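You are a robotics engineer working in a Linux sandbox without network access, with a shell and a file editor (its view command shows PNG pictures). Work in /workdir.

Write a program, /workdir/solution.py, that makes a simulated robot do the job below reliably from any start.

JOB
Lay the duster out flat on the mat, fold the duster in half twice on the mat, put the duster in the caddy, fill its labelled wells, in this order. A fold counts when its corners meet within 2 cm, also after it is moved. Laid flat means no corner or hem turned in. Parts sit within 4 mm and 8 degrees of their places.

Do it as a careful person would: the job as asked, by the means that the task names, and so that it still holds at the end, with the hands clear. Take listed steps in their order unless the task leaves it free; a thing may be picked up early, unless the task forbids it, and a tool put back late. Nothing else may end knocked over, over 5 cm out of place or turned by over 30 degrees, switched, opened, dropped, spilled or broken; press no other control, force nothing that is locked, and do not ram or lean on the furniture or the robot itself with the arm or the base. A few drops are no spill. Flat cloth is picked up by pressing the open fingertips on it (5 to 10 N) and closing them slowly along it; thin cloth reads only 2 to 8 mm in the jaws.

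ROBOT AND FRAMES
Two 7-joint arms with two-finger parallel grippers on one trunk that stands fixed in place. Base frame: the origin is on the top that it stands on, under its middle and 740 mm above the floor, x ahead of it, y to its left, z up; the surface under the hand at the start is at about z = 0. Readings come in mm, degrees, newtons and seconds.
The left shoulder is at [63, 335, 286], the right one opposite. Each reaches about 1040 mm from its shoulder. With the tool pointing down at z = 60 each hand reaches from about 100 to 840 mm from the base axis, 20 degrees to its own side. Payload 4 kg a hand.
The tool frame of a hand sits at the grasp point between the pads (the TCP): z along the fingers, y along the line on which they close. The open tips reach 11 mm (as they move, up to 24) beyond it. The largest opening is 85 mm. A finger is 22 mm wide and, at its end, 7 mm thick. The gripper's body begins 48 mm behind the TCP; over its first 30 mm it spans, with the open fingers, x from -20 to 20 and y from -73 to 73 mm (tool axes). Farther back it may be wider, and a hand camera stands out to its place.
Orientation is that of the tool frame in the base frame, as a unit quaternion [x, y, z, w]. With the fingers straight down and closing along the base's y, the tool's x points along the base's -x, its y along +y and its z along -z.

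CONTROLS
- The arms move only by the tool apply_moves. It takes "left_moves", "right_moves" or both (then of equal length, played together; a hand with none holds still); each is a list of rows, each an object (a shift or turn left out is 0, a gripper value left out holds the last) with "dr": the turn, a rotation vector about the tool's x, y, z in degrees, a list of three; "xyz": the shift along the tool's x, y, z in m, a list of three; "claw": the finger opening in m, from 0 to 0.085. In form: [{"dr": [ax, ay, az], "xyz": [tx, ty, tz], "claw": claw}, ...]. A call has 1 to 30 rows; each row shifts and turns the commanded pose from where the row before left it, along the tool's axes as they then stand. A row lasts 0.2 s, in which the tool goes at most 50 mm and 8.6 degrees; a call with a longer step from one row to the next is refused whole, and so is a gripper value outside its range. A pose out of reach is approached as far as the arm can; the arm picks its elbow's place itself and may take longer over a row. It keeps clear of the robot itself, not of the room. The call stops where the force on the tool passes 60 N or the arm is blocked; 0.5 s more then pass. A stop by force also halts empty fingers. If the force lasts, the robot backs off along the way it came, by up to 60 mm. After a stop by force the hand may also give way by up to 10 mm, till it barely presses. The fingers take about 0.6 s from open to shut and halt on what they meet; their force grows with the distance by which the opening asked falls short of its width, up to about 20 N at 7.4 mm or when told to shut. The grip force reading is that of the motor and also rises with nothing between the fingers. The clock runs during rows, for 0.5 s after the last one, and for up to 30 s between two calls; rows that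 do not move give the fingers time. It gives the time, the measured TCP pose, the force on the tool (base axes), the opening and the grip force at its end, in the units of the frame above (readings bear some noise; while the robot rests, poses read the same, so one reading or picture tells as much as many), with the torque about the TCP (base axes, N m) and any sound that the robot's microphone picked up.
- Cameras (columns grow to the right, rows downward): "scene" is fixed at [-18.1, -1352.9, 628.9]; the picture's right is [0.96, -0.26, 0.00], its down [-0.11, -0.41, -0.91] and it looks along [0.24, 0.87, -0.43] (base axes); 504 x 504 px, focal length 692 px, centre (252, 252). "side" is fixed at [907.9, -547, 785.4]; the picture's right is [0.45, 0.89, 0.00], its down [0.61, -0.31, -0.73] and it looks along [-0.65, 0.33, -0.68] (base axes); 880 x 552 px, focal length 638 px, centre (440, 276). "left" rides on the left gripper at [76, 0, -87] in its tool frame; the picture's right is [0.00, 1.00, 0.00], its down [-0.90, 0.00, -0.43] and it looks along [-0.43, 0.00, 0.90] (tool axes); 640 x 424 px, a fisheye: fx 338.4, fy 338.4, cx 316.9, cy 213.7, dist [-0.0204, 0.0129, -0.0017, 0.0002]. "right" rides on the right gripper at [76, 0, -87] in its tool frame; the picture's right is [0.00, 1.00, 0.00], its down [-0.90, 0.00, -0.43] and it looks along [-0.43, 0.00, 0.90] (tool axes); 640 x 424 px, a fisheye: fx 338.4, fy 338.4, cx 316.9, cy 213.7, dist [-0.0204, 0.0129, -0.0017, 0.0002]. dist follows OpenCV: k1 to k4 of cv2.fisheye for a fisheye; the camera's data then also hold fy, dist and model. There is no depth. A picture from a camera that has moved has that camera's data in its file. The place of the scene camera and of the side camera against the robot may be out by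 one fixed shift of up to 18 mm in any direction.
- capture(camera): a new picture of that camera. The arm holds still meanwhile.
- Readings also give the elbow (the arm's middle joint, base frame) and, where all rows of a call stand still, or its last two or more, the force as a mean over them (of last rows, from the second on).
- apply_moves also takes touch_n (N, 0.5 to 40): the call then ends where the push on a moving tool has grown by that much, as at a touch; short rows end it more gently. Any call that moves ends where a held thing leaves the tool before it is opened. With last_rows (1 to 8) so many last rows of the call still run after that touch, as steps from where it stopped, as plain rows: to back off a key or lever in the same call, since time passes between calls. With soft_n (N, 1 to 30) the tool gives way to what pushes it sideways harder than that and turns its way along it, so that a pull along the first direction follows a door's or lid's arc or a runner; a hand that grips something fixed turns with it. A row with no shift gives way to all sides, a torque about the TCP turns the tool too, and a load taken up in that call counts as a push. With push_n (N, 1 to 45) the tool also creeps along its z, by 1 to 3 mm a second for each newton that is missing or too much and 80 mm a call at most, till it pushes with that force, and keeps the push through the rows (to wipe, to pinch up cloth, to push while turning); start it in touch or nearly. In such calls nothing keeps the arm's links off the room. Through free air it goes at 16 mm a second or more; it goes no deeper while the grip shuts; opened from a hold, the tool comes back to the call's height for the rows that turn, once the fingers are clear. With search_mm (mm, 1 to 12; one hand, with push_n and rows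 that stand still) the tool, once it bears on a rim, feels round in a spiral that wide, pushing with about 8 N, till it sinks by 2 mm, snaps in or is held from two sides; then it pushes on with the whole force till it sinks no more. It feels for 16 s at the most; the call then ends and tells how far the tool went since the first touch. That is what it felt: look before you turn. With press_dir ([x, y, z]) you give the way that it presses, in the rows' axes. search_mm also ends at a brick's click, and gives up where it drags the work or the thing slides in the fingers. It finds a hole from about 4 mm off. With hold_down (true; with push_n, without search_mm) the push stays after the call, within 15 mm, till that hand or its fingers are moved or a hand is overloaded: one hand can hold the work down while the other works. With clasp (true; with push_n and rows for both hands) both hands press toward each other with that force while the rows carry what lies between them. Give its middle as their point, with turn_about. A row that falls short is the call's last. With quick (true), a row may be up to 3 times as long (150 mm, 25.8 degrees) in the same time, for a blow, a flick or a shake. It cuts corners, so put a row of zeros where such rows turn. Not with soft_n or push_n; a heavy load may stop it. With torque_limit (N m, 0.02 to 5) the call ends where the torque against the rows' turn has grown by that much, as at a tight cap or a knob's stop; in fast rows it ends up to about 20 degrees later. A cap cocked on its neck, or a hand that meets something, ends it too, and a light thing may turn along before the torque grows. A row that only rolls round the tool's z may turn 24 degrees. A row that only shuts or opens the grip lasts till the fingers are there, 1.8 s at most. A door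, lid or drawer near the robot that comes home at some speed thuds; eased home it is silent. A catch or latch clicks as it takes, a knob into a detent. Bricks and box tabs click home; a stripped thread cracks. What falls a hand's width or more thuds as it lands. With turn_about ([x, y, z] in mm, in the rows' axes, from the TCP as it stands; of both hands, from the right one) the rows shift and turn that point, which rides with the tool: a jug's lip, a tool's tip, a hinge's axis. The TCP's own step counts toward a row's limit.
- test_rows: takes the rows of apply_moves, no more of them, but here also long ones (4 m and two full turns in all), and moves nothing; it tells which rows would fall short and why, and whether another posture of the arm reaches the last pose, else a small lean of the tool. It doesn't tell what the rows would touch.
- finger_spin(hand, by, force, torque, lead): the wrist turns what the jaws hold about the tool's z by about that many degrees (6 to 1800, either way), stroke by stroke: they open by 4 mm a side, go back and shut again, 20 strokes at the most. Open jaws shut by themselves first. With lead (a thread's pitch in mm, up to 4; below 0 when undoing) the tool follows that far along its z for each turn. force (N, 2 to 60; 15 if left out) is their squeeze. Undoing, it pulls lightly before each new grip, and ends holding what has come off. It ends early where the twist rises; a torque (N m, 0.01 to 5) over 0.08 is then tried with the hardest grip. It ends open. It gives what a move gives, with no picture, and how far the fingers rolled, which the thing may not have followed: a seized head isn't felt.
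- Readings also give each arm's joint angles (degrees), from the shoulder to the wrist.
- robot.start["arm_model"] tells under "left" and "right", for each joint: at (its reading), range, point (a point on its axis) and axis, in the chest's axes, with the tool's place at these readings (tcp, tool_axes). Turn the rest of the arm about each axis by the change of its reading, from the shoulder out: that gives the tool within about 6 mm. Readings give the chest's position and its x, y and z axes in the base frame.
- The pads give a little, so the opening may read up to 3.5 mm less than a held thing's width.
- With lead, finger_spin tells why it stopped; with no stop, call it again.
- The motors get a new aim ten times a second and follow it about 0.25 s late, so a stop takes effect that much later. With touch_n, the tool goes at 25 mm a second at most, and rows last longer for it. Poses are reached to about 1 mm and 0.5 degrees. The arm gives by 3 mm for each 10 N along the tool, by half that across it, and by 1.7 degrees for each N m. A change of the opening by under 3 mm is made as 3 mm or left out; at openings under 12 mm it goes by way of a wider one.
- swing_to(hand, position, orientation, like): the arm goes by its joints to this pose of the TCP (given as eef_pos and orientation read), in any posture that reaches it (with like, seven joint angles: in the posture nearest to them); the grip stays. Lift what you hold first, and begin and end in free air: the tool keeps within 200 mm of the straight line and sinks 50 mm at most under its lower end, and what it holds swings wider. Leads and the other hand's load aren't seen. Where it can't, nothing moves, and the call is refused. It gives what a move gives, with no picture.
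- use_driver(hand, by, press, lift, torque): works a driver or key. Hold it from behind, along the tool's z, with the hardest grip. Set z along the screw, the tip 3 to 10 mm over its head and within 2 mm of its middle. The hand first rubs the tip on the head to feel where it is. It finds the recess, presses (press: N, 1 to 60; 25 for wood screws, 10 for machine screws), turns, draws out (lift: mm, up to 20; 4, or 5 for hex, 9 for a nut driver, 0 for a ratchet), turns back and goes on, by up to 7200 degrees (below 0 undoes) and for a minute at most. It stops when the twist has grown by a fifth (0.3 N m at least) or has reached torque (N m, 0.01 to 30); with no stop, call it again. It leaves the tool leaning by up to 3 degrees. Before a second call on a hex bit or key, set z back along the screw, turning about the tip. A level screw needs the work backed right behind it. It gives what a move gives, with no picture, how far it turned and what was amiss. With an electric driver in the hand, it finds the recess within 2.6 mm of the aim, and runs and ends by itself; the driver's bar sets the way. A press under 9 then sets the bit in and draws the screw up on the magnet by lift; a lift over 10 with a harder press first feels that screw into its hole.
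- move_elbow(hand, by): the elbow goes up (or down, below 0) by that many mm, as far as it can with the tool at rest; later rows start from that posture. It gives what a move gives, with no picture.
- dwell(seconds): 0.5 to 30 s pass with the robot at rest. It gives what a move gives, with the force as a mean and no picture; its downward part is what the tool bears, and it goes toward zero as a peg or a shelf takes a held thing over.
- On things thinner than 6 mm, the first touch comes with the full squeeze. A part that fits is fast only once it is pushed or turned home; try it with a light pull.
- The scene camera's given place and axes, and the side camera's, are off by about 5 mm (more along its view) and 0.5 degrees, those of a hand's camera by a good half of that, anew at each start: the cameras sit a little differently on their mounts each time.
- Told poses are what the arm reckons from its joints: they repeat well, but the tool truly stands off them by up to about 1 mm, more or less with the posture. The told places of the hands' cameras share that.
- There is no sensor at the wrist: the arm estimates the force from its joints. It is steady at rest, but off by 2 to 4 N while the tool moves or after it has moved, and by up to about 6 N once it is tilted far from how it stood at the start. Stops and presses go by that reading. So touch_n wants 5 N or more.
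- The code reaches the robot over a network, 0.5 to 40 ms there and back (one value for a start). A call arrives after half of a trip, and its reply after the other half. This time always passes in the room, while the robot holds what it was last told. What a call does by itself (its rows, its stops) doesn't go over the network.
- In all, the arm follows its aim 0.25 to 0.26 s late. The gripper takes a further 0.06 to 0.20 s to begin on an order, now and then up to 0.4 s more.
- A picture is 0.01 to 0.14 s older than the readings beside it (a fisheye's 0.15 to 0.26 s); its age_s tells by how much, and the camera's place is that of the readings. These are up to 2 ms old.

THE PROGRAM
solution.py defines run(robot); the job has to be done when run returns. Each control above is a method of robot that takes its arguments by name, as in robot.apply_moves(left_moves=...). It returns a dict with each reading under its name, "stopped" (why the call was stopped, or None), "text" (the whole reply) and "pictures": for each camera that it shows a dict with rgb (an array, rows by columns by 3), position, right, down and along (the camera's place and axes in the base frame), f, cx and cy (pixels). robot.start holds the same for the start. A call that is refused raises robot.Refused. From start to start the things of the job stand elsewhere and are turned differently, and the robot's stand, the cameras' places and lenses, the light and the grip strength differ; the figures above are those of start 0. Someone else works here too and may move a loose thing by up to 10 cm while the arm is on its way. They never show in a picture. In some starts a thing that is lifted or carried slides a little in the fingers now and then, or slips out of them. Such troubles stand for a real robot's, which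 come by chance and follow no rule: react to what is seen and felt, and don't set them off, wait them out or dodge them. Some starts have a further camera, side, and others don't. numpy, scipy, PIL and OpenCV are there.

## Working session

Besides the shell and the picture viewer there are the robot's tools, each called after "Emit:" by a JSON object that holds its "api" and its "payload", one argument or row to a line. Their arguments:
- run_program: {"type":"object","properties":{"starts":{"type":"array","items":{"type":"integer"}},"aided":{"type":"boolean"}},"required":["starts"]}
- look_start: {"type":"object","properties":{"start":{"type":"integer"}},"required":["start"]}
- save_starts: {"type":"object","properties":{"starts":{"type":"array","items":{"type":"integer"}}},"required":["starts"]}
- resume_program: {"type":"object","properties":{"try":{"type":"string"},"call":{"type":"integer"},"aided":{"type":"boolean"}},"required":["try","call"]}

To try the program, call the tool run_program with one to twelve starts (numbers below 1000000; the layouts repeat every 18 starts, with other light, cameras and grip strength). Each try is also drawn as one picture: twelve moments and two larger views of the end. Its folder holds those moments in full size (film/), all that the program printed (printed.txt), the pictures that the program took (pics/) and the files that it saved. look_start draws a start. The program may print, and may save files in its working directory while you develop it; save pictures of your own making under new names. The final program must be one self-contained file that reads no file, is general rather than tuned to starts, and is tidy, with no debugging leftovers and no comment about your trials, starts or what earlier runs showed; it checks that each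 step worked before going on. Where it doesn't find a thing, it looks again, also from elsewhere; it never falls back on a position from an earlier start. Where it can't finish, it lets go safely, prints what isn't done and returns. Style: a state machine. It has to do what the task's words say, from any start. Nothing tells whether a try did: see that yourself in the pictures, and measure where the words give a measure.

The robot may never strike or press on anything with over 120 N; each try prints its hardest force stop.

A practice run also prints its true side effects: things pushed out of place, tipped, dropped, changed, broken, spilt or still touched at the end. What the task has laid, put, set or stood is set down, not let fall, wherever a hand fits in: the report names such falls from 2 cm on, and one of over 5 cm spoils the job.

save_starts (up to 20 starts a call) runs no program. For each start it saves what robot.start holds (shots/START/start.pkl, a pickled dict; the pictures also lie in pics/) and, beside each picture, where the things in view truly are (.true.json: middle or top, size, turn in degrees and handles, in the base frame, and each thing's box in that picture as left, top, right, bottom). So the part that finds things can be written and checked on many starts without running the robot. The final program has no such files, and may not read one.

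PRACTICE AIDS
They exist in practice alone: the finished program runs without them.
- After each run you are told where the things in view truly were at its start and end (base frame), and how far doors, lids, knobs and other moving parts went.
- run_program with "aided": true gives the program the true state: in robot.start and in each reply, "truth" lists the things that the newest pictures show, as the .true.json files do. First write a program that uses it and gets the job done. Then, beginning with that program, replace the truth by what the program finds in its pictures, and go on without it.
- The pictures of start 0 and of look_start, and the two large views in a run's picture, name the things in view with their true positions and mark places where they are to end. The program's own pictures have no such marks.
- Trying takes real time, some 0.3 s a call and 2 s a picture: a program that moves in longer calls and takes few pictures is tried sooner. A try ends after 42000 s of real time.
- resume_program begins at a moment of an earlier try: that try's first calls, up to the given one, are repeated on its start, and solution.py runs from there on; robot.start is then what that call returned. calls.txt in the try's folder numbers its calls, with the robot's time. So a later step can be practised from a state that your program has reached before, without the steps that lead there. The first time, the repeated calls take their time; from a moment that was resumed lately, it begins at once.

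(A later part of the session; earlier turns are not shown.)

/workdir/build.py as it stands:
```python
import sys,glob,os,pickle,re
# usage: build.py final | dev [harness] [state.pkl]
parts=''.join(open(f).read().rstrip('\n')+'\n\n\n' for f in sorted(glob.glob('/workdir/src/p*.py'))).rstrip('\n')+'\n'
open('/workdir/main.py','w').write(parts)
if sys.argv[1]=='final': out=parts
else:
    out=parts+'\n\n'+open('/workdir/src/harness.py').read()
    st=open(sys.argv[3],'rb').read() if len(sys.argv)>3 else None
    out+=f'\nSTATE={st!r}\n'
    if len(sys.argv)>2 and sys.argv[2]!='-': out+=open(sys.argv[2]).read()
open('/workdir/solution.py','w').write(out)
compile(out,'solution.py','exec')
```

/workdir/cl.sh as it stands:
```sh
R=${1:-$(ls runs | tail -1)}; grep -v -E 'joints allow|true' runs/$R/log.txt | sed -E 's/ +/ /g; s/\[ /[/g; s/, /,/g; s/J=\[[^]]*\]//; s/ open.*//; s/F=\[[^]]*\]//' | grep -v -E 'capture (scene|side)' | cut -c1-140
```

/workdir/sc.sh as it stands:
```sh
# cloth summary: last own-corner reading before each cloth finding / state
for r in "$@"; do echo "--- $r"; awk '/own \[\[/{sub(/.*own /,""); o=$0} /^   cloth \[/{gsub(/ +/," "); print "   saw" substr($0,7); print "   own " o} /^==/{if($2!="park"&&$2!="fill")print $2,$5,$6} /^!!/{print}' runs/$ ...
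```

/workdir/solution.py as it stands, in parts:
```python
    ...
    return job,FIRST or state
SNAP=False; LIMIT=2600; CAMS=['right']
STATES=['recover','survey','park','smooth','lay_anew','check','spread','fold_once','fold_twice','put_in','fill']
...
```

```bash
cd /workdir && sh cl.sh 098_start1 | cut -c1-130 | head -150
```

```text
== smooth after call 81 rt=251 cpu=0
== lay_anew after call 81 rt=251 cpu=0
#82 t=154.4 ap l [-53.8 201.5 29.7]  gap=0.0  
 own [[-94,-110,3],[226,-63,3],[270,229,1],[-81,238,8]] D 497/497
#83 t=159.9 ap l [-42.6 322.9 25.4]  gap=0.0  
 own [[-107,13,18],[187,-69,3],[282,272,1],[-64,363,3]] D 500/500
#84 t=161.2 ap l [-42. 323.1 154.1]  gap=0.0  
 own [[-107,13,18],[187,-69,3],[282,272,1],[-64,360,1]] D 497/497
#85 t=162.7 ap l [-70.8 268.3 300.3]  gap=85.1  
#85 t=162.7 ap r [108.5 42.6 398.2]  gap=84.7  
#86 capture right own [[-107,13,18],[187,-69,3],[282,272,1],[-64,360,1]] D 497/497
 cloth [[-160,47],[188,-67],[283,271],[-70,336]] sides [365.7 351.2 358.9 302.8] area 0.903 blunt [21.7 16.1 16.6 11.2]
== lay_anew after call 86 rt=284 cpu=1
#87 t=166.6 ap l [-50.1 306.2 28.6]  gap=29.6  
#87 t=166.6 ap r [252.3 250.7 30.2]  gap=30.4  
 own [[-107,13,18],[187,-69,3],[282,272,1],[-64,362,2]] D 498/498
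#88 t=174.3 ap l [-48.8 307. 25.6]  gap=1.1  
#88 t=174.3 ap r [251.9 251. 26.3]  gap=3.4  
 own [[-110,16,18],[194,-57,3],[277,266,7],[-66,349,3]] D 483/483
#89 t=175.8 ap l [-48.8 306.6 84.4]  gap=1.1  
#89 t=175.8 ap r [252.9 250.7 83.7]  gap=2.3  
 own [[-131,37,18],[198,-38,3],[276,266,67],[-64,314,17]] D 466/469
#90 t=180.7 ap l [317.1 217.6 422.4]  gap=1.5  
#90 t=180.7 ap r [325.9 -75.7 420.5]  gap=2.7  
 own [[330,254,100],[346,-78,88],[340,-56,403],[336,218,351]] D 333/433
#91 t=181.6 ap l [317.1 232.6 423.3]  gap=0.0  stopped in row 2 (left hand): the held thing left the tool; the commanded pose is n
#91 t=181.6 ap r [328.2 -81.8 419.9]  gap=2.3  stopped in row 2 (left hand): the held thing left the tool; the commanded pose is n
 own [[290,-272,0],[346,-183,97],[342,-63,402],[342,-201,127]] D 215/456
!! TROUBLE a move was stopped: stopped in row 2 (left hand): the held thing left the tool; the commanded pose is now the measured 
== recover after call 91 rt=364 cpu=1
#92 t=184.3 ap l [-71.6 268.2 300.2]  gap=85.1  
 own [[316,-117,1],[330,-70,82],[344,-62,401],[325,-81,99]] D 61/405
#93 t=189.0 ap r [-1.4 56.1 39.6]  gap=2.3  
 own [[306,-117,1],[228,-117,16],[22,69,21],[233,-38,20]] D 339/340
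#94 t=190.3 ap l [-71.3 268.1 300.2]  gap=85.1  
#94 t=190.3 ap r [-1.3 56.1 39.6]  gap=24.3  
 own [[306,-117,1],[228,-119,14],[15,78,12],[234,-37,19]] D 351/351
#95 t=191.8 ap l [-71.3 268.1 300.1]  gap=85.1  
#95 t=191.8 ap r [-1.3 56.4 185.3]  gap=24.3  
 own [[306,-117,1],[228,-119,14],[-7,93,9],[234,-37,19]] D 377/377
#96 t=194.7 ap l [-71.3 268.1 300.2]  gap=85.1  
#96 t=194.7 ap r [377.3 217.8 279.5]  gap=85.1  
#97 capture right own [[306,-117,1],[228,-119,14],[-7,93,9],[234,-37,19]] D 377/377
#98 t=199.2 ap r [217.9 1.2 368.1]  gap=85.1  
#99 capture right own [[306,-117,1],[228,-119,14],[-7,93,9],[234,-37,19]] D 377/377
#100 t=202.4 ap r [382.4 -19.2 263.8]  gap=85.1  
#101 capture right own [[306,-117,1],[228,-119,14],[-7,93,9],[234,-37,19]] D 377/377
 standing 52 [538.9 256.9 0. ] 0 0.56
 lying 52 [518.2 240.7 26. ] 38 0.61
 standing 30 [351. 263.9 0. ] 0 0.63
 lying 30 [365.2 231.4 15. ] 115 0.45
 standing 26 [398.8 313.8 0. ] 0 0.64
 lying 26 [142.1 -67.2 13. ] 109 0.19
 standing 35 [470.5 313.1 0. ] 0 0.49
 lying 35 [459.7 267.9 17.5] 75 0.38
#102 t=208.4 ap l [-71.5 268.2 300. ]  gap=85.1  
#102 t=208.4 ap r [276.4 -28.9 398.7]  gap=85.1  
#103 capture right own [[306,-117,1],[228,-119,14],[-7,93,9],[234,-37,19]] D 377/377
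#104 t=211.5 sw r [275.9 -29.3 398.4]  gap=85.1  
 cloth [[-32,32],[307,-114],[317,-82],[-12,87]] sides [368.7 33.5 369.7 59. ] area 0.289 blunt [110.5 15.2 36.7 36.7]
#105 t=213.2 ap l [-70.3 268.4 299.9]  gap=85.1  
#105 t=213.2 ap r [142.8 -75.7 377.9]  gap=85.1  
#106 capture right own [[306,-117,1],[228,-119,14],[-7,93,9],[234,-37,19]] D 377/377
 cloth [[-30,34],[307,-114],[321,-84],[-7,92]] sides [367.6 33.1 372.3 62.6] area 0.288 blunt [85. 57.3 24.6 8.9]
== lay_anew after call 106 rt=426 cpu=4
#107 t=215.8 ap l [-9. 54.9 29.6]  gap=0.0  
 own [[306,-117,1],[228,-119,14],[-27,88,8],[234,-37,19]] D 391/391
#108 t=221.5 ap l [-24. 185. 28.6]  gap=0.0  
 own [[222,-107,3],[141,-68,21],[-44,218,7],[175,-3,29]] D 420/420
#109 t=222.6 ap l [-24.8 184.9 157. ]  gap=0.0  
 own [[222,-107,3],[142,-69,21],[-34,218,3],[175,-3,29]] D 414/414
#110 t=224.1 ap l [-69.8 268.5 300.7]  gap=85.1  
#110 t=224.1 ap r [107.5 43. 398.7]  gap=85.1  
#111 capture right own [[222,-107,3],[142,-69,21],[-34,218,3],[175,-3,29]] D 414/414
#112 t=226.2 sw l [-69.7 268.7 300.8]  gap=85.1  
#113 t=230.0 sw r [107.5 42.4 398.9]  gap=85.1  
 cloth [[189,-102],[243,-87],[-24,219],[-51,177]] sides [55.7 406. 50.7 367.9] area 0.296 blunt [75.1 17. 25. 41. ]
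== lay_anew after call 113 rt=466 cpu=5
#114 t=232.2 ap l [-23.3 182.4 30.1]  gap=0.0  
 own [[222,-107,3],[142,-69,21],[-31,219,3],[175,-3,29]] D 413/413
#115 t=237.9 ap l [-40.2 311.8 26.5]  gap=0.0  
 own [[132,-35,3],[79,33,19],[-54,346,1],[112,81,31]] D 424/424
#116 t=239.1 ap l [-40.6 312.4 155.6]  gap=0.0  
 own [[132,-34,3],[78,32,19],[-46,346,1],[113,81,30]] D 419/419
#117 t=240.6 ap l [-70.4 267.5 299.6]  gap=85.1  
#117 t=240.6 ap r [107.7 43.5 397.4]  gap=85.1  
#118 capture right own [[132,-34,3],[78,32,19],[-46,346,1],[113,81,30]] D 419/419
 cloth [[134,-33],[158,-20],[-27,332],[-68,313]] sides [27. 397.8 44.6 400.4] area 0.294 blunt [14.3 15.3 37.9 57.3]
== lay_anew after call 118 rt=497 cpu=5
#119 t=244.4 ap l [-38.5 299.6 29.9]  gap=30.4  
#119 t=244.4 ap r [115.1 119.2 31.1]  gap=30.0  
 own [[130,-33,3],[80,32,19],[-49,346,12],[113,81,13]] D 419/420
#120 t=252.9 ap l [-36.8 299.2 28.1]  gap=6.5  
#120 t=252.9 ap r [114.3 121.3 30.2]  gap=2.3  
 own [[128,-28,3],[89,52,8],[-52,329,11],[113,96,13]] D 399/399
#121 t=254.4 ap l [-38. 299.7 86.2]  gap=1.9  
#121 t=254.4 ap r [115.2 119.1 89.1]  gap=2.3  
 own [[122,-25,3],[83,70,7],[-35,335,46],[111,100,41]] D 393/396
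#122 t=258.7 ap l [315.5 186.3 423.9]  gap=1.9  
#122 t=258.7 ap r [327.5 -41.4 420.9]  gap=2.3  
 own [[346,-52,81],[334,91,171],[345,209,379],[326,-60,370]] D 270/396
#123 t=260.8 ap l [316.9 205.8 423.2]  gap=2.3  stopped in row 1 (right hand): the force on the tool changed by as much as was ask
#123 t=260.8 ap r [327. -66.7 421. ]  gap=2.3  stopped in row 1 (right hand): the force on the tool changed by as much as was aske
 own [[324,-18,81],[295,107,192],[353,194,366],[320,-87,369]] D 283/357
#124 t=264.7 ap l [89. 200.9 172.5]  gap=2.7  
#124 t=264.7 ap r [88.7 -63.5 170.9]  gap=2.7  
 own [[247,-28,1],[82,106,3],[107,220,113],[79,-95,125]] D 316/316
#125 t=267.4 ap l [-62.2 188.2 37.1]  gap=2.7  
#125 t=267.4 ap r [-64.8 -83.5 37.8]  gap=3.0  
 own [[214,-5,4],[42,99,3],[-29,202,5],[-71,-118,5]] D 322/322
#126 t=269.7 ap l [-62.2 186.4 37.6]  gap=35.3  
#126 t=269.7 ap r [-65.6 -79.6 38.5]  gap=35.3  
 own [[214,-5,4],[42,99,3],[-22,203,7],[-117,-93,8]] D 342/342
#127 t=270.9 ap l [-53.2 199.1 155.9]  gap=35.3  
#127 t=270.9 ap r [-54.8 -92.4 158.3]  gap=35.3  
 own [[214,-5,4],[42,99,3],[-31,205,3],[-121,-87,16]] D 345/345
#128 t=273.4 ap l [-71.6 268.4 300.1]  gap=85.1  
#128 t=273.4 ap r [87.1 -11.2 378.3]  gap=85.1  
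#129 capture right own [[214,-5,4],[42,99,3],[-31,205,3],[-121,-87,16]] D 345/345
#130 t=275.0 sw l [-71.6 268.3 300. ]  gap=85.1  
 cloth [[-119,-91],[216,-3],[92,204],[-114,157]] sides [346.8 241.5 212. 248.2] area 0.531 blunt [33.1 14.8 20.1 17.9]
!! TROUBLE the duster does not lie
== recover after call 130 rt=642 cpu=5
#131 t=276.0 ap l [-71.5 268.3 299.9]  gap=85.1  
#131 t=276.0 ap r [87. -11.2 377.9]  gap=85.1  
#132 t=276.7 ap l [-71.5 268.3 300. ]  gap=85.1  
#132 t=276.7 ap r [87. -11.2 377.9]  gap=85.1  
#133 t=281.2 ap l [-71.5 268.3 300. ]  gap=85.1  
#133 t=281.2 ap r [377.7 217.9 279.7]  gap=85.1  
#134 capture right own [[214,-5,4],[42,99,3],[-31,205,3],[-121,-87,16]] D 345/345
#135 t=285.8 ap r [217. 1.9 369. ]  gap=85.1  
#136 capture right own [[214,-5,4],[42,99,3],[-31,205,3],[-121,-87,16]] D 345/345
#137 t=288.9 ap r [382.2 -19.2 264.7]  gap=85.1  
#138 capture right own [[214,-5,4],[42,99,3],[-31,205,3],[-121,-87,16]] D 345/345
 standing 52 [538.6 257.1 0. ] 0 0.56
 lying 52 [531.7 231.1 26. ] 67 0.62
 standing 30 [350.5 264. 0. ] 0 0.62
 lying 30 [364.8 232.1 15. ] 116 0.45
 standing 26 [398.6 313.5 0. ] 0 0.64
 lying 26 [404.8 282.5 13. ] 103 0.45
 standing 35 [469.5 313. 0. ] 0 0.5
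 lying 35 [455.1 269.3 17.5] 72 0.36
#139 t=294.8 ap l [-71.6 268.1 299.8]  gap=85.1  
#139 t=294.8 ap r [277.3 -28.4 398.2]  gap=85.1  
#140 capture right own [[214,-5,4],[42,99,3],[-31,205,3],[-121,-87,16]] D 345/345
#141 t=298.1 sw r [276.8 -28.2 398.5]  gap=85.1  
 cloth [[-123,-94],[215,-6],[88,200],[-125,154]] sides [349.6 241.9 218.6 248.7] area 0.544 blunt [30.9 16.6 21. 17.9]
#142 t=300.0 ap l [-71.5 268.3 300.5]  gap=85.1  
#142 t=300.0 ap r [87.7 5.7 377.3]  gap=85.1  
#143 capture right own [[214,-5,4],[42,99,3],[-31,205,3],[-121,-87,16]] D 345/345
```

View /workdir/runs/098_start1/film.png

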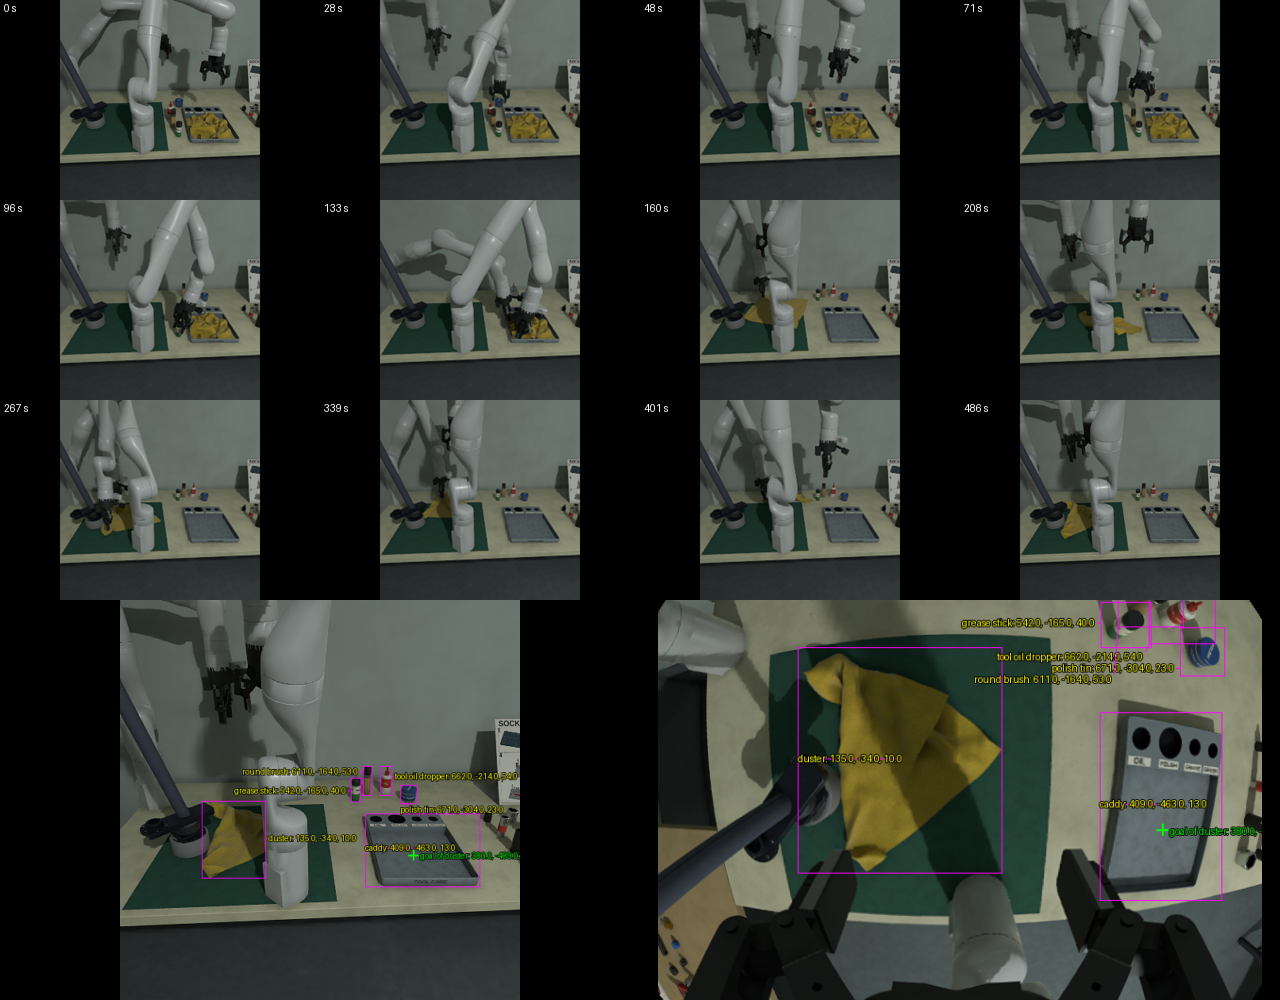

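```bash
cd /workdir && python build.py dev - && sed -i 's/^SNAP=False/SNAP=True/' solution.py && rm -rf keep/src_099 && cp -r src keep/src_099
```

```text
(no output)
```

Emit:
{"api": "run_program", "payload": {
  "starts": [3,4,8,9,10,11],
  "aided": true
}}

```text
start 3: the program ran to its end; ended at 521 s after 299 calls; force stops 0; side effects: none; picture: runs/099_start3/film.png
truly, at the start (base frame, mm): duster middle [456.0, -515.0, 17.0], its own corners [[326.0, -582.0, 12.0], [513.0, -657.0, 5.0], [578.0, -510.0, 5.0], [387.0, -387.0, 5.0]], 35% lying open; mat top [110.0, -103.0, 2.0], turned 45.0 degrees; caddy top [454.0, -515.0, 4.0], turned 67.0 degrees; caddy middle [469.0, -479.0, 13.0], turned -23.0 degrees; tool oil dropper middle [194.0, -448.0, 54.0], turned -1.0 degrees; polish tin middle [360.0, -206.0, 24.0], turned 28.0 degrees; grease stick middle [229.0, -393.0, 40.0], turned -55.0 degrees; round brush middle [353.0, -292.0, 53.0], turned -21.0 degrees; spark plug socket middle [641.0, -623.0, 32.0], turned -66.0 degrees; deep twenty-four socket middle [585.0, -682.0, 33.0], turned -57.0 degrees; drive adaptor middle [705.0, -565.0, 20.0], turned -58.0 degrees; short thirty-two socket middle [524.0, -744.0, 19.0], turned 151.0 degrees; tall socket extension middle [639.0, -740.0, 63.0], turned -75.0 degrees; deep twenty-seven socket middle [699.0, -679.0, 33.0], turned -60.0 degrees; deep eighteen socket middle [576.0, -797.0, 33.0], turned 165.0 degrees
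truly, at the end (base frame, mm): duster middle [451.0, -522.0, 10.0], its own corners [[395.0, -412.0, 6.0], [402.0, -409.0, 7.0], [400.0, -417.0, 10.0], [391.0, -418.0, 5.0]], 26% lying open; mat top [110.0, -103.0, 2.0], turned 45.0 degrees; caddy top [455.0, -517.0, 4.0], turned 67.0 degrees; caddy middle [471.0, -481.0, 13.0], turned -23.0 degrees; tool oil dropper middle [440.0, -337.0, 58.0], turned -13.0 degrees; polish tin middle [497.0, -363.0, 27.0], turned 50.0 degrees; grease stick middle [554.0, -387.0, 44.0], turned 17.0 degrees; round brush middle [600.0, -407.0, 57.0], turned -37.0 degrees; spark plug socket middle [641.0, -623.0, 32.0], turned -66.0 degrees; deep twenty-four socket middle [585.0, -682.0, 33.0], turned -57.0 degrees; drive adaptor middle [705.0, -565.0, 20.0], turned -58.0 degrees; short thirty-two socket middle [524.0, -744.0, 19.0], turned 151.0 degrees
park: a move was stopped: stopped in row 6 (right hand): the held thing left the tool; the commanded pose is now the measured one
check: the brush is not seen in its well
recover: the caddy was not found
recover: the caddy was not found
recover: the caddy was not found
recover: the caddy was not found
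recover: the caddy was not found
Not done: put the brush in its well.

start 4: the program ran to its end; ended at 419 s after 214 calls; force stops 0; side effects: none; picture: runs/099_start4/film.png
truly, at the start (base frame, mm): duster middle [393.0, -526.0, 17.0], its own corners [[247.0, -512.0, 12.0], [364.0, -676.0, 5.0], [498.0, -587.0, 5.0], [402.0, -381.0, 5.0]], 34% lying open; mat top [110.0, -103.0, 2.0], turned 45.0 degrees; caddy top [391.0, -525.0, 4.0], turned 34.0 degrees; caddy middle [423.0, -503.0, 13.0], turned -56.0 degrees; tool oil dropper middle [174.0, -436.0, 54.0], turned -32.0 degrees; polish tin middle [396.0, -254.0, 23.0], turned 71.0 degrees; grease stick middle [266.0, -404.0, 40.0], turned 110.0 degrees; round brush middle [287.0, -322.0, 53.0], turned -50.0 degrees; deep twenty-four socket middle [585.0, -682.0, 33.0], turned -57.0 degrees; spark plug socket middle [641.0, -623.0, 32.0], turned -66.0 degrees; short thirty-two socket middle [524.0, -744.0, 19.0], turned 151.0 degrees; tall socket extension middle [639.0, -740.0, 63.0], turned -75.0 degrees; deep eighteen socket middle [576.0, -797.0, 33.0], turned 165.0 degrees; drive adaptor middle [705.0, -565.0, 20.0], turned -58.0 degrees; deep twenty-seven socket middle [699.0, -679.0, 33.0], turned -60.0 degrees; short twenty-four socket middle [756.0, -619.0, 19.0], turned 175.0 degrees
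truly, at the end (base frame, mm): duster middle [211.0, 49.0, 7.0], its own corners [[347.0, 188.0, 1.0], [288.0, -162.0, 3.0], [79.0, -61.0, 23.0], [278.0, 208.0, 12.0]], 61% lying open; mat top [110.0, -103.0, 2.0], turned 45.0 degrees; caddy top [391.0, -525.0, 4.0], turned 34.0 degrees; caddy middle [423.0, -503.0, 13.0], turned -56.0 degrees; tool oil dropper middle [597.0, -146.0, 54.0], turned -63.0 degrees; polish tin middle [714.0, -333.0, 23.0], turned 71.0 degrees; grease stick middle [649.0, -197.0, 40.0], turned 110.0 degrees; round brush middle [699.0, -251.0, 53.0], turned -78.0 degrees
smooth: the duster does not lie flat
lay_anew: the duster does not lie open
lay_anew: the duster's corners cannot be reached
lay_anew: the duster's corners cannot be reached
lay_anew: the duster's corners cannot be reached
lay_anew: the duster's corners cannot be reached
Not done: lay the duster flat, fold it once, fold it again, put it in the caddy, put the oil in its well, put the polish in its well, put the grease in its well, put the brush in its well.

start 8: the program ran to its end; ended at 897 s after 535 calls; force stops 0; side effects: none; picture: runs/099_start8/film.png
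truly, at the start (base frame, mm): duster middle [383.0, -504.0, 17.0], its own corners [[239.0, -530.0, 12.0], [396.0, -656.0, 5.0], [501.0, -534.0, 5.0], [354.0, -361.0, 5.0]], 35% lying open; mat top [110.0, -103.0, 2.0], turned 45.0 degrees; caddy top [381.0, -503.0, 4.0], turned 50.0 degrees; caddy middle [406.0, -473.0, 13.0], turned -40.0 degrees; tool oil dropper middle [200.0, -438.0, 54.0], turned -49.0 degrees; polish tin middle [222.0, -360.0, 23.0], turned 78.0 degrees; grease stick middle [164.0, -401.0, 40.0], turned -56.0 degrees; round brush middle [325.0, -264.0, 53.0], turned -43.0 degrees; deep twenty-four socket middle [584.0, -682.0, 33.0], turned -57.0 degrees; short thirty-two socket middle [524.0, -744.0, 19.0], turned 151.0 degrees; tall socket extension middle [638.0, -740.0, 63.0], turned -75.0 degrees; spark plug socket middle [641.0, -624.0, 32.0], turned -66.0 degrees; deep eighteen socket middle [576.0, -797.0, 33.0], turned 165.0 degrees; deep twenty-seven socket middle [698.0, -679.0, 33.0], turned -60.0 degrees; drive adaptor middle [705.0, -565.0, 20.0], turned -58.0 degrees; short twenty-four socket middle [756.0, -619.0, 19.0], turned 175.0 degrees
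truly, at the end (base frame, mm): duster middle [371.0, -499.0, 10.0], its own corners [[350.0, -378.0, 7.0], [348.0, -380.0, 8.0], [345.0, -390.0, 22.0], [349.0, -384.0, 5.0]], 26% lying open; mat top [110.0, -103.0, 2.0], turned 45.0 degrees; caddy top [385.0, -494.0, 4.0], turned 50.0 degrees; caddy middle [410.0, -464.0, 13.0], turned -40.0 degrees; tool oil dropper middle [422.0, -317.0, 58.0], turned -68.0 degrees; polish tin middle [469.0, -358.0, 27.0], turned 156.0 degrees; grease stick middle [518.0, -397.0, 44.0], turned 121.0 degrees; round brush middle [555.0, -430.0, 57.0], turned -68.0 degrees; deep twenty-four socket middle [584.0, -682.0, 33.0], turned -57.0 degrees; spark plug socket middle [641.0, -624.0, 32.0], turned -66.0 degrees; short thirty-two socket middle [524.0, -744.0, 19.0], turned 151.0 degrees; drive adaptor middle [705.0, -565.0, 20.0], turned -58.0 degrees; tall socket extension middle [638.0, -740.0, 63.0], turned -75.0 degrees; deep eighteen socket middle [576.0, -797.0, 33.0], turned 165.0 degrees; deep twenty-seven socket middle [698.0, -679.0, 33.0], turned -60.0 degrees; short twenty-four socket middle [756.0, -619.0, 19.0], turned 175.0 degrees
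put_in: the duster does not lie folded in the tray
fill: the oil is not where it was
fill: the oil is not where it was
fill: the oil is not where it was
fill: the oil is not where it was
fill: the oil is not where it was
fill: the oil is not where it was
fill: the oil is not where it was
fill: the oil is not where it was
fill: the oil is not where it was
fill: the oil is not where it was
fill: the oil is not where it was
fill: the oil is not where it was
fill: the oil is not where it was
fill: the oil is not where it was
fill: the oil is not where it was
fill: the oil is not where it was
fill: the oil is not where it was
fill: the oil is not where it was
fill: the oil is not where it was
fill: the oil is not where it was
fill: the oil is not where it was
fill: the oil is not where it was
fill: the oil is not where it was
The job is done.

start 9: the program ran to its end; ended at 381 s after 207 calls; force stops 0; side effects: none; picture: runs/099_start9/film.png
truly, at the start (base frame, mm): duster middle [409.0, -511.0, 17.0], its own corners [[263.0, -524.0, 12.0], [407.0, -664.0, 5.0], [523.0, -552.0, 5.0], [393.0, -367.0, 5.0]], 35% lying open; mat top [110.0, -103.0, 2.0], turned 45.0 degrees; caddy top [407.0, -510.0, 4.0], turned 45.0 degrees; caddy middle [434.0, -483.0, 13.0], turned -45.0 degrees; tool oil dropper middle [206.0, -420.0, 54.0], turned -105.0 degrees; polish tin middle [362.0, -257.0, 23.0], turned 96.0 degrees; grease stick middle [258.0, -356.0, 40.0], turned -135.0 degrees; round brush middle [316.0, -374.0, 53.0], turned -57.0 degrees; short thirty-two socket middle [524.0, -744.0, 19.0], turned 151.0 degrees; deep twenty-four socket middle [584.0, -682.0, 33.0], turned -57.0 degrees; spark plug socket middle [641.0, -624.0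, 32.0], turned -66.0 degrees; tall socket extension middle [638.0, -740.0, 63.0], turned -75.0 degrees; deep eighteen socket middle [576.0, -797.0, 33.0], turned 165.0 degrees; deep twenty-seven socket middle [698.0, -679.0, 33.0], turned -60.0 degrees; drive adaptor middle [705.0, -565.0, 20.0], turned -58.0 degrees; short twenty-four socket middle [756.0, -619.0, 19.0], turned 175.0 degrees
truly, at the end (base frame, mm): duster middle [404.0, -504.0, 9.0], its own corners [[401.0, -374.0, 8.0], [406.0, -382.0, 8.0], [408.0, -403.0, 11.0], [393.0, -384.0, 5.0]], 27% lying open; mat top [110.0, -103.0, 2.0], turned 45.0 degrees; caddy top [407.0, -510.0, 4.0], turned 44.0 degrees; caddy middle [435.0, -483.0, 13.0], turned -46.0 degrees; tool oil dropper middle [461.0, -337.0, 58.0], turned -170.0 degrees; polish tin middle [505.0, -383.0, 27.0], turned 80.0 degrees; grease stick middle [548.0, -427.0, 44.0], turned 121.0 degrees; round brush middle [582.0, -463.0, 57.0], turned -80.0 degrees; deep twenty-four socket middle [584.0, -682.0, 33.0], turned -57.0 degrees; spark plug socket middle [641.0, -624.0, 32.0], turned -66.0 degrees; short thirty-two socket middle [524.0, -744.0, 19.0], turned 151.0 degrees; tall socket extension middle [638.0, -740.0, 63.0], turned -75.0 degrees; drive adaptor middle [705.0, -565.0, 20.0], turned -58.0 degrees; deep eighteen socket middle [576.0, -797.0, 33.0], turned 165.0 degrees; deep twenty-seven socket middle [698.0, -679.0, 33.0], turned -60.0 degrees; short twenty-four socket middle [756.0, -619.0, 19.0], turned 175.0 degrees
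The job is done.

start 10: the program ran to its end; ended at 409 s after 241 calls; force stops 0; side effects: none; picture: runs/099_start10/film.png
truly, at the start (base frame, mm): duster middle [475.0, -422.0, 17.0], its own corners [[329.0, -411.0, 12.0], [450.0, -572.0, 5.0], [582.0, -480.0, 5.0], [482.0, -276.0, 5.0]], 34% lying open; mat top [110.0, -103.0, 2.0], turned 45.0 degrees; caddy top [473.0, -420.0, 4.0], turned 36.0 degrees; caddy middle [505.0, -397.0, 13.0], turned -54.0 degrees; tool oil dropper middle [239.0, -440.0, 54.0], turned -92.0 degrees; polish tin middle [356.0, -237.0, 23.0], turned -18.0 degrees; grease stick middle [458.0, -188.0, 40.0], turned -69.0 degrees; round brush middle [283.0, -364.0, 53.0], turned -75.0 degrees; spark plug socket middle [641.0, -623.0, 32.0], turned -66.0 degrees; deep twenty-four socket middle [585.0, -682.0, 33.0], turned -57.0 degrees; drive adaptor middle [705.0, -565.0, 20.0], turned -58.0 degrees; short thirty-two socket middle [524.0, -744.0, 19.0], turned 151.0 degrees; tall socket extension middle [639.0, -740.0, 63.0], turned -75.0 degrees; deep twenty-seven socket middle [699.0, -679.0, 33.0], turned -60.0 degrees; deep eighteen socket middle [576.0, -797.0, 33.0], turned 165.0 degrees; short twenty-four socket middle [756.0, -619.0, 19.0], turned 175.0 degrees
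truly, at the end (base frame, mm): duster middle [467.0, -415.0, 9.0], its own corners [[475.0, -289.0, 6.0], [473.0, -297.0, 8.0], [478.0, -303.0, 10.0], [470.0, -296.0, 5.0]], 26% lying open; mat top [110.0, -103.0, 2.0], turned 45.0 degrees; caddy top [476.0, -417.0, 4.0], turned 35.0 degrees; caddy middle [508.0, -395.0, 13.0], turned -55.0 degrees; tool oil dropper middle [557.0, -255.0, 58.0], turned -109.0 degrees; polish tin middle [593.0, -307.0, 27.0], turned -64.0 degrees; grease stick middle [629.0, -356.0, 44.0], turned -96.0 degrees; round brush middle [659.0, -398.0, 57.0], turned -77.0 degrees; spark plug socket middle [641.0, -623.0, 32.0], turned -66.0 degrees; drive adaptor middle [705.0, -565.0, 20.0], turned -58.0 degrees; deep twenty-four socket middle [585.0, -682.0, 33.0], turned -57.0 degrees; deep twenty-seven socket middle [699.0, -679.0, 33.0], turned -60.0 degrees; tall socket extension middle [639.0, -740.0, 63.0], turned -75.0 degrees; short thirty-two socket middle [524.0, -744.0, 19.0], turned 151.0 degrees; short twenty-four socket middle [756.0, -619.0, 19.0], turned 175.0 degrees; deep eighteen socket middle [576.0, -797.0, 33.0], turned 165.0 degrees
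put_in: the duster does not lie folded in the tray
fill: the grease is not where it was
The job is done.

start 11: the program ran to its end; ended at 352 s after 200 calls; force stops 0; side effects: none; picture: runs/099_start11/film.png
truly, at the start (base frame, mm): duster middle [464.0, -454.0, 17.0], its own corners [[320.0, -486.0, 12.0], [483.0, -606.0, 5.0], [583.0, -480.0, 5.0], [428.0, -313.0, 5.0]], 35% lying open; mat top [110.0, -103.0, 2.0], turned 45.0 degrees; caddy top [461.0, -454.0, 4.0], turned 52.0 degrees; caddy middle [485.0, -423.0, 13.0], turned -38.0 degrees; tool oil dropper middle [174.0, -433.0, 54.0], turned -163.0 degrees; polish tin middle [370.0, -238.0, 23.0], turned 126.0 degrees; grease stick middle [277.0, -375.0, 40.0], turned 76.0 degrees; round brush middle [311.0, -289.0, 53.0], turned -53.0 degrees; deep twenty-four socket middle [584.0, -682.0, 33.0], turned -57.0 degrees; short thirty-two socket middle [524.0, -744.0, 19.0], turned 151.0 degrees; spark plug socket middle [641.0, -624.0, 32.0], turned -66.0 degrees; tall socket extension middle [638.0, -740.0, 63.0], turned -75.0 degrees; deep eighteen socket middle [576.0, -797.0, 33.0], turned 165.0 degrees; deep twenty-seven socket middle [698.0, -679.0, 33.0], turned -60.0 degrees; drive adaptor middle [705.0, -565.0, 20.0], turned -58.0 degrees; short twenty-four socket middle [756.0, -619.0, 19.0], turned 175.0 degrees
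truly, at the end (base frame, mm): duster middle [458.0, -463.0, 11.0], its own corners [[446.0, -334.0, 10.0], [463.0, -357.0, 8.0], [449.0, -352.0, 11.0], [444.0, -342.0, 5.0]], 26% lying open; mat top [110.0, -103.0, 2.0], turned 45.0 degrees; caddy top [461.0, -453.0, 4.0], turned 52.0 degrees; caddy middle [484.0, -422.0, 13.0], turned -38.0 degrees; tool oil dropper middle [489.0, -274.0, 58.0], turned 153.0 degrees; polish tin middle [540.0, -314.0, 27.0], turned 102.0 degrees; grease stick middle [588.0, -350.0, 44.0], turned -6.0 degrees; round brush middle [628.0, -383.0, 57.0], turned -73.0 degrees; spark plug socket middle [641.0, -624.0, 32.0], turned -66.0 degrees; deep twenty-four socket middle [584.0, -682.0, 33.0], turned -57.0 degrees; drive adaptor middle [705.0, -565.0, 20.0], turned -58.0 degrees; short thirty-two socket middle [524.0, -744.0, 19.0], turned 151.0 degrees; tall socket extension middle [638.0, -740.0, 63.0], turned -75.0 degrees; deep twenty-seven socket middle [698.0, -679.0, 33.0], turned -60.0 degrees; short twenty-four socket middle [756.0, -619.0, 19.0], turned 175.0 degrees; deep eighteen socket middle [576.0, -797.0, 33.0], turned 165.0 degrees
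The job is done.
```

```bash
cd /workdir && sh sc.sh 099_start3 099_start4 099_start8 099_start9 099_start10 099_start11 | grep -v -E 'oil is not|^recover' | cut -c1-125
```

```text
--- 099_start3
survey 0 rt=0
!! TROUBLE a move was stopped: stopped in row 6 (right hand): the held thing left the tool; the commanded pose is now the mea
   saw [[477,-165],[678,-109],[581,66],[402,-4]] sides [208.9 200.1 192.9 177. ] b [20.2 18. 55.4 14.9]
   own [[491,-186,12],[677,-107,5],[619,43,5],[397,-5,5]] D 298/298
spread 83 rt=126
   saw [[-88,-108],[249,-103],[249,252],[-102,212]] sides [337.1 355.2 353.3 320.5] b [14.1 17. 16.3 14.1]
   own [[-93,-110,3],[247,-104,3],[248,254,1],[-93,216,3]] D 498/498
smooth 97 rt=379
   saw [[-101,-113],[254,-125],[263,230],[-90,212]] sides [355.4 355.3 354. 325.3] b [14.9 15.5 16.3 23.3]
   own [[-105,-115,3],[253,-126,1],[262,231,1],[-91,216,3]] D 504/504
   saw [[-93,-133],[261,-126],[261,225],[-93,215]] sides [353.6 351.1 354.1 347.8] b [14.1 17. 15.6 14.1]
   own [[-96,-133,3],[262,-127,1],[261,227,1],[-96,215,7]] D 507/507
   saw [[-97,-128],[259,-130],[263,224],[-96,226]] sides [355.1 353.5 359.1 354. ] b [15.6 17. 15.6 13.4]
   own [[-100,-129,3],[258,-131,1],[262,226,1],[-96,222,15]] D 507/507
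fold_once 112 rt=448
   saw [[-100,45],[260,42],[272,223],[-92,221]] sides [359.5 181.7 364.8 177. ] b [15.6 24. 14.1 14.1]
   own [[-101,45,5],[260,42,2],[266,49,1],[-95,52,3]] D 367/367
fold_twice 123 rt=517
   saw [[-21,64],[158,83],[123,259],[-45,241]] sides [180.1 179. 168.1 178.7] b [21.4 12.8 15. 13.6]
   own [[-21,61,5],[-26,66,5],[-21,69,7],[-16,70,3]] D 11/11
put_in 141 rt=693
   saw [[501,-185],[662,-91],[581,61],[422,-12]] sides [186.3 172.2 175.4 190.4] b [15.5 13.9 27.5 24. ]
   own [[419,-17,6],[422,-11,7],[426,-18,10],[421,-25,5]] D 14/14
check 217 rt=872
!! TROUBLE the brush is not seen in its well
!! TROUBLE the caddy was not found
!! TROUBLE the caddy was not found
!! TROUBLE the caddy was not found
!! TROUBLE the caddy was not found
!! TROUBLE the caddy was not found
end  
--- 099_start4
survey 0 rt=0
spread 64 rt=96
   saw [[-89,-108],[246,-115],[271,215],[-91,212]] sides [335.8 330.7 362.2 320.7] b [14.1 18.4 13.4 9.9]
   own [[-93,-110,3],[246,-115,3],[251,216,1],[-78,218,3]] D 473/473
smooth 78 rt=303
   saw [[-101,-125],[254,-111],[252,212],[-94,203]] sides [355.1 323.5 347. 327.6] b [15.6 15.6 19.8 29. ]
   own [[-104,-125,3],[255,-112,1],[243,216,2],[-78,219,3]] D 486/486
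   saw [[-104,-111],[251,-124],[259,196],[-74,239]] sides [355.3 319.4 336.5 350.6] b [14.9 18.4 19.8 22.6]
   own [[-107,-112,3],[252,-124,3],[246,197,1],[-74,242,4]] D 490/490
   saw [[-92,-121],[262,-99],[252,222],[-80,231]] sides [353.9 321.3 332. 352.4] b [14.1 17. 24. 14.1]
   own [[-93,-122,3],[264,-100,1],[245,224,2],[-81,233,4]] D 484/484
   saw [[-94,-137],[261,-129],[261,197],[-93,217]] sides [355. 326.4 353.9 353.1] b [15.6 17. 21.2 15.6]
   own [[-98,-139,3],[262,-130,1],[244,202,1],[-95,217,6]] D 498/498
   saw [[-86,-129],[263,-104],[254,218],[-87,222]] sides [350.8 322.1 340.3 351. ] b [14.1 18.4 25.5 17. ]
   own [[-88,-131,3],[266,-105,1],[247,221,2],[-88,224,4]] D 486/486
   saw [[-89,-137],[266,-119],[254,202],[-93,219]] sides [355.4 321.7 347.1 355.9] b [15.6 17. 28.3 15.6]
   own [[-93,-135,3],[266,-119,1],[247,206,1],[-95,223,6]] D 497/497
   saw [[-84,-122],[263,-96],[262,228],[-80,229]] sides [347.9 324.6 342.2 351.4] b [15.6 17. 19.8 13.4]
   own [[-86,-124,3],[264,-97,1],[253,229,5],[-83,231,4]] D 489/489
lay_anew 113 rt=458
   saw [[-117,21],[213,-61],[282,254],[-60,336]] sides [340.2 323. 351.5 320.1] b [52.7 14.4 16.6 14.4]
   own [[-105,3,29],[213,-63,3],[271,230,1],[-57,351,5]] D 495/495
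lay_anew 119 rt=500
   saw [[-95,-128],[187,-151],[218,204],[-79,217]] sides [282.5 356.4 296.7 345.2] b [22. 17. 17. 12.8]
   own [[216,206,3],[185,-151,3],[-52,-116,25],[-37,218,5]] D 432/432
!! TROUBLE the duster does not lie
   saw [[-102,-125],[185,-149],[216,206],[-85,218]] sides [288.6 356.7 300.4 342.5] b [22.7 17. 15.6 12.8]
   own [[216,206,3],[185,-151,3],[-52,-116,25],[-37,218,5]] D 432/432
   saw [[-97,-129],[185,-149],[214,205],[-84,216]] sides [283.3 355.4 297.9 345.4] b [22. 17. 18.4 12.8]
   own [[216,206,3],[185,-151,3],[-52,-116,25],[-37,218,5]] D 432/432
lay_anew 146 rt=695
   saw [[-156,41],[155,-55],[232,292],[-62,340]] sides [325.5 354.6 297.5 313.1] b [32.4 15.3 16.6 13. ]
   own [[232,293,1],[154,-57,3],[-65,11,28],[-13,344,11]] D 434/434
lay_anew 152 rt=740
   saw [[-105,-4],[168,-7],[117,322],[-61,337]] sides [273.2 333.7 179.5 344.2] b [41. 18.4 14.1 15.6]
   own [[111,342,1],[168,-9,3],[-62,11,27],[-13,336,11]] D 390/390
lay_anew 157 rt=771
   saw [[-95,-18],[167,85],[-12,330],[-148,331]] sides [282.1 303.6 135.5 352.7] b [16.8 16.8 40.8 22.1]
   own [[-38,373,1],[168,84,3],[-52,8,23],[-101,339,12]] D 370/370
lay_anew 162 rt=805
!! TROUBLE the duster's corners cannot be reached
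   saw [[-99,-15],[167,83],[32,281],[-148,327]] sides [282.8 238.5 186.5 345.4] b [23.4 21.3 78.1 6.4]
   own [[-38,373,1],[168,84,3],[-52,8,23],[-101,339,12]] D 370/370
   saw [[-96,-18],[166,86],[-25,355],[-150,330]] sides [282. 330.1 128.2 351.6] b [16.8 14.9 39.8 20.9]
   own [[-38,373,1],[168,84,3],[-52,8,23],[-101,339,12]] D 370/370
lay_anew 178 rt=829
!! TROUBLE the duster's corners cannot be reached
   saw [[-100,-15],[167,83],[33,279],[-148,325]] sides [283.6 236.3 187.4 342.8] b [19.2 21.3 78.1 7.2]
   own [[-38,373,1],[168,84,3],[-52,8,23],[-101,339,12]] D 370/370
   saw [[-96,-18],[167,86],[-26,357],[-150,330]] sides [282.6 332.7 127. 351.6] b [16.8 16.8 39.8 21.8]
   own [[-38,373,1],[168,84,3],[-52,8,23],[-101,339,12]] D 370/370
lay_anew 194 rt=853
!! TROUBLE the duster's corners cannot be reached
   saw [[-97,-15],[169,86],[21,288],[-150,331]] sides [284.4 250.6 176.1 350.2] b [19.9 15.8 87. 10.2]
   own [[-38,373,1],[168,84,3],[-52,8,23],[-101,339,12]] D 370/370
   saw [[-97,-17],[166,87],[-30,361],[-150,330]] sides [282.9 336.7 124.7 351.1] b [16.8 16.8 35.7 20.9]
   own [[-38,373,1],[168,84,3],[-52,8,23],[-101,339,12]] D 370/370
lay_anew 210 rt=875
!! TROUBLE the duster's corners cannot be reached
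end  
--- 099_start8
survey 0 rt=0
spread 65 rt=103
   saw [[-92,-109],[243,-116],[259,238],[-91,212]] sides [334.9 353.7 351.3 320.8] b [14.9 18.4 17. 12.8]
   own [[-95,-111,3],[243,-115,3],[257,241,1],[-81,217,3]] D 498/498
smooth 79 rt=287
   saw [[-96,-119],[254,-126],[261,223],[-69,229]] sides [350.2 349.2 330.7 348.6] b [15.5 17. 17.7 33.9]
   own [[-100,-119,3],[254,-127,1],[260,228,1],[-71,231,4]] D 500/500
   saw [[-94,-147],[260,-127],[240,224],[-103,209]] sides [354.2 352.1 343.6 356.1] b [10.6 17.7 17.7 16.3]
   own [[-97,-145,3],[260,-129,1],[239,225,3],[-107,211,3]] D 500/500
   saw [[-94,-129],[259,-130],[260,222],[-88,223]] sides [353. 351.4 347.7 352.2] b [17. 17. 17. 17.7]
   own [[-98,-131,3],[260,-132,1],[259,223,1],[-93,224,4]] D 503/503
   saw [[-94,-131],[258,-132],[257,222],[-97,220]] sides [352.1 353.8 353.6 351. ] b [15.6 18.4 18.4 17. ]
   own [[-98,-132,3],[260,-134,1],[257,224,1],[-101,220,6]] D 505/505
fold_once 99 rt=368
   saw [[-98,47],[259,44],[270,223],[-94,225]] sides [356.1 179.3 363.1 177.1] b [15.6 22.6 14.9 14.1]
   own [[-101,47,4],[258,45,2],[262,51,1],[-97,56,3]] D 363/363
fold_twice 109 rt=468
   saw [[12,44],[193,39],[192,214],[23,224]] sides [180.1 174.4 169.2 180.5] b [17. 14.1 15.6 24. ]
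   own [[11,48,5],[8,45,6],[18,48,22],[16,57,3]] D 13/21
put_in 127 rt=630
   saw [[396,-215],[575,-164],[535,1],[361,-34]] sides [185.5 170.5 177.6 184.4] b [17.2 15.3 20.2 17.5]
   own [[359,-33,7],[359,-35,8],[363,-43,21],[363,-38,5]] D 11/18
!! TROUBLE the duster does not lie folded in the tray
   saw [[403,-216],[582,-167],[534,-4],[364,-36]] sides [186.3 169.7 173.6 184.9] b [18.9 14.8 22.8 18.4]
   own [[359,-33,7],[359,-35,8],[363,-43,21],[363,-38,5]] D 11/18
   saw [[397,-213],[575,-162],[535,2],[361,-34]] sides [185.1 169. 177.6 183.4] b [18. 13.6 20.2 17.5]
   own [[359,-33,7],[359,-35,8],[363,-43,21],[363,-38,5]] D 11/18
put_in 155 rt=742
   saw [[391,-206],[573,-169],[541,2],[366,-25]] sides [185.6 173.5 177.2 182.2] b [15.8 17.8 18.6 15.8]
   own [[363,-24,7],[363,-27,8],[368,-37,22],[368,-30,5]] D 14/21
check 529 rt=1265
end  
--- 099_start9
survey 0 rt=0
spread 72 rt=115
   saw [[-88,-110],[247,-118],[262,236],[-87,225]] sides [335.1 354.5 349. 335.2] b [15.5 18.4 17. 14.1]
   own [[-90,-111,3],[246,-117,3],[261,240,1],[-91,227,5]] D 496/496
smooth 87 rt=331
   saw [[-92,-132],[252,-124],[260,229],[-93,219]] sides [343.6 353.4 353. 350.8] b [14.1 17. 17. 17. ]
   own [[-96,-134,3],[252,-127,2],[260,229,1],[-96,219,6]] D 509/509
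   saw [[-97,-135],[258,-133],[261,221],[-94,219]] sides [354.5 354. 354.5 353.8] b [14.1 17. 17. 15.6]
   own [[-98,-135,3],[260,-134,1],[262,224,1],[-98,221,5]] D 509/509
fold_once 97 rt=367
   saw [[-100,44],[262,48],[273,225],[-93,223]] sides [362.4 177.4 366.4 178.7] b [14.1 26.9 14.1 14.1]
   own [[-101,45,5],[260,45,2],[268,53,1],[-93,53,3]] D 369/369
fold_twice 107 rt=483
   saw [[-6,57],[174,44],[175,233],[-2,232]] sides [180.7 188.8 177.4 175.7] b [14.1 14.1 15.6 21.2]
   own [[-9,57,5],[-4,61,7],[4,77,8],[1,63,3]] D 24/24
put_in 125 rt=674
   saw [[404,-177],[588,-167],[583,9],[398,14]] sides [184.6 175.8 184.9 190.3] b [12.7 15.6 24. 14.1]
   own [[397,13,8],[407,12,8],[423,-1,11],[399,1,5]] D 30/30
check 201 rt=852
end  
--- 099_start10
survey 0 rt=0
spread 63 rt=94
   saw [[-93,-108],[247,-122],[267,231],[-85,210]] sides [340. 354.1 352.1 318.6] b [14.9 14.9 16.3 23.3]
   own [[-94,-108,3],[248,-120,2],[267,238,1],[-71,224,3]] D 500/500
smooth 77 rt=266
   saw [[-99,-128],[254,-123],[260,228],[-88,219]] sides [353. 350.9 347.5 347.9] b [16.3 17. 17. 14.1]
   own [[-100,-129,3],[257,-123,1],[262,232,1],[-89,223,3]] D 511/511
   saw [[-91,-134],[261,-132],[262,222],[-94,219]] sides [352. 353.8 356.3 353.4] b [14.1 15.6 15.6 15.6]
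   own [[-93,-134,3],[264,-132,1],[264,226,1],[-96,222,6]] D 506/506
fold_once 87 rt=304
   saw [[-99,45],[259,46],[271,226],[-95,222]] sides [358. 180.5 366. 176.6] b [14.1 24. 12.7 14.1]
   own [[-100,46,4],[262,47,2],[268,56,1],[-93,52,3]] D 368/368
fold_twice 97 rt=375
   saw [[-5,66],[171,49],[176,237],[-5,233]] sides [176.9 187.7 181.6 167.1] b [13.5 13.5 17.7 34. ]
   own [[-5,66,5],[7,68,6],[-3,78,6],[2,73,3]] D 14/14
put_in 116 rt=550
   saw [[372,-62],[559,-69],[565,108],[389,124]] sides [187.3 177.4 177. 186.9] b [17. 12.8 29.1 12.8]
   own [[389,126,6],[394,120,8],[402,119,10],[391,118,5]] D 15/15
!! TROUBLE the duster does not lie folded in the tray
   saw [[379,-59],[564,-63],[571,108],[389,123]] sides [184.5 171.7 182.3 182.9] b [18.4 13.5 26.9 14.9]
   own [[389,126,6],[394,120,8],[402,119,10],[391,118,5]] D 15/15
   saw [[371,-59],[558,-65],[565,111],[388,125]] sides [186.6 175.8 177.8 184.8] b [15.6 14.2 27.7 14.2]
   own [[389,126,6],[394,120,8],[402,119,10],[391,118,5]] D 15/15
!! TROUBLE the grease is not where it was
check 234 rt=804
end  
--- 099_start11
survey 0 rt=0
spread 66 rt=103
   saw [[-92,-106],[245,-120],[268,234],[-79,239]] sides [337.5 354.8 347.2 344.6] b [13.5 17. 17. 12.7]
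   own [[-97,-108,3],[243,-122,3],[266,235,1],[-83,239,3]] D 499/499
smooth 80 rt=273
   saw [[-94,-133],[251,-126],[261,224],[-87,220]] sides [345.5 350.8 348. 353.5] b [14.1 15.6 17. 14.1]
   own [[-98,-134,3],[249,-127,3],[260,227,1],[-93,222,3]] D 508/508
   saw [[-95,-132],[258,-128],[258,226],[-96,222]] sides [353.4 353.7 353.9 354.4] b [15.6 18.4 17. 14.1]
   own [[-100,-134,3],[257,-131,1],[255,227,1],[-102,222,4]] D 507/507
fold_once 90 rt=311
   saw [[-101,45],[258,44],[274,225],[-94,224]] sides [359. 182.1 368.4 179. ] b [14.1 24. 12.7 13.4]
   own [[-104,46,6],[256,44,2],[262,54,1],[-96,54,3]] D 366/366
fold_twice 100 rt=381
   saw [[-14,67],[173,52],[167,235],[4,247]] sides [187.2 183.6 162.8 180.5] b [12.8 15.6 15.6 12.8]
   own [[-18,67,5],[-7,96,6],[-2,86,10],[-9,74,3]] D 31/31
put_in 118 rt=559
   saw [[417,-109],[597,-76],[582,90],[402,79]] sides [182.2 166.8 180.5 187.8] b [16.4 27.7 23.4 14.2]
   own [[401,74,10],[429,70,8],[416,64,11],[405,67,5]] D 29/29
check 194 rt=757
end  
```

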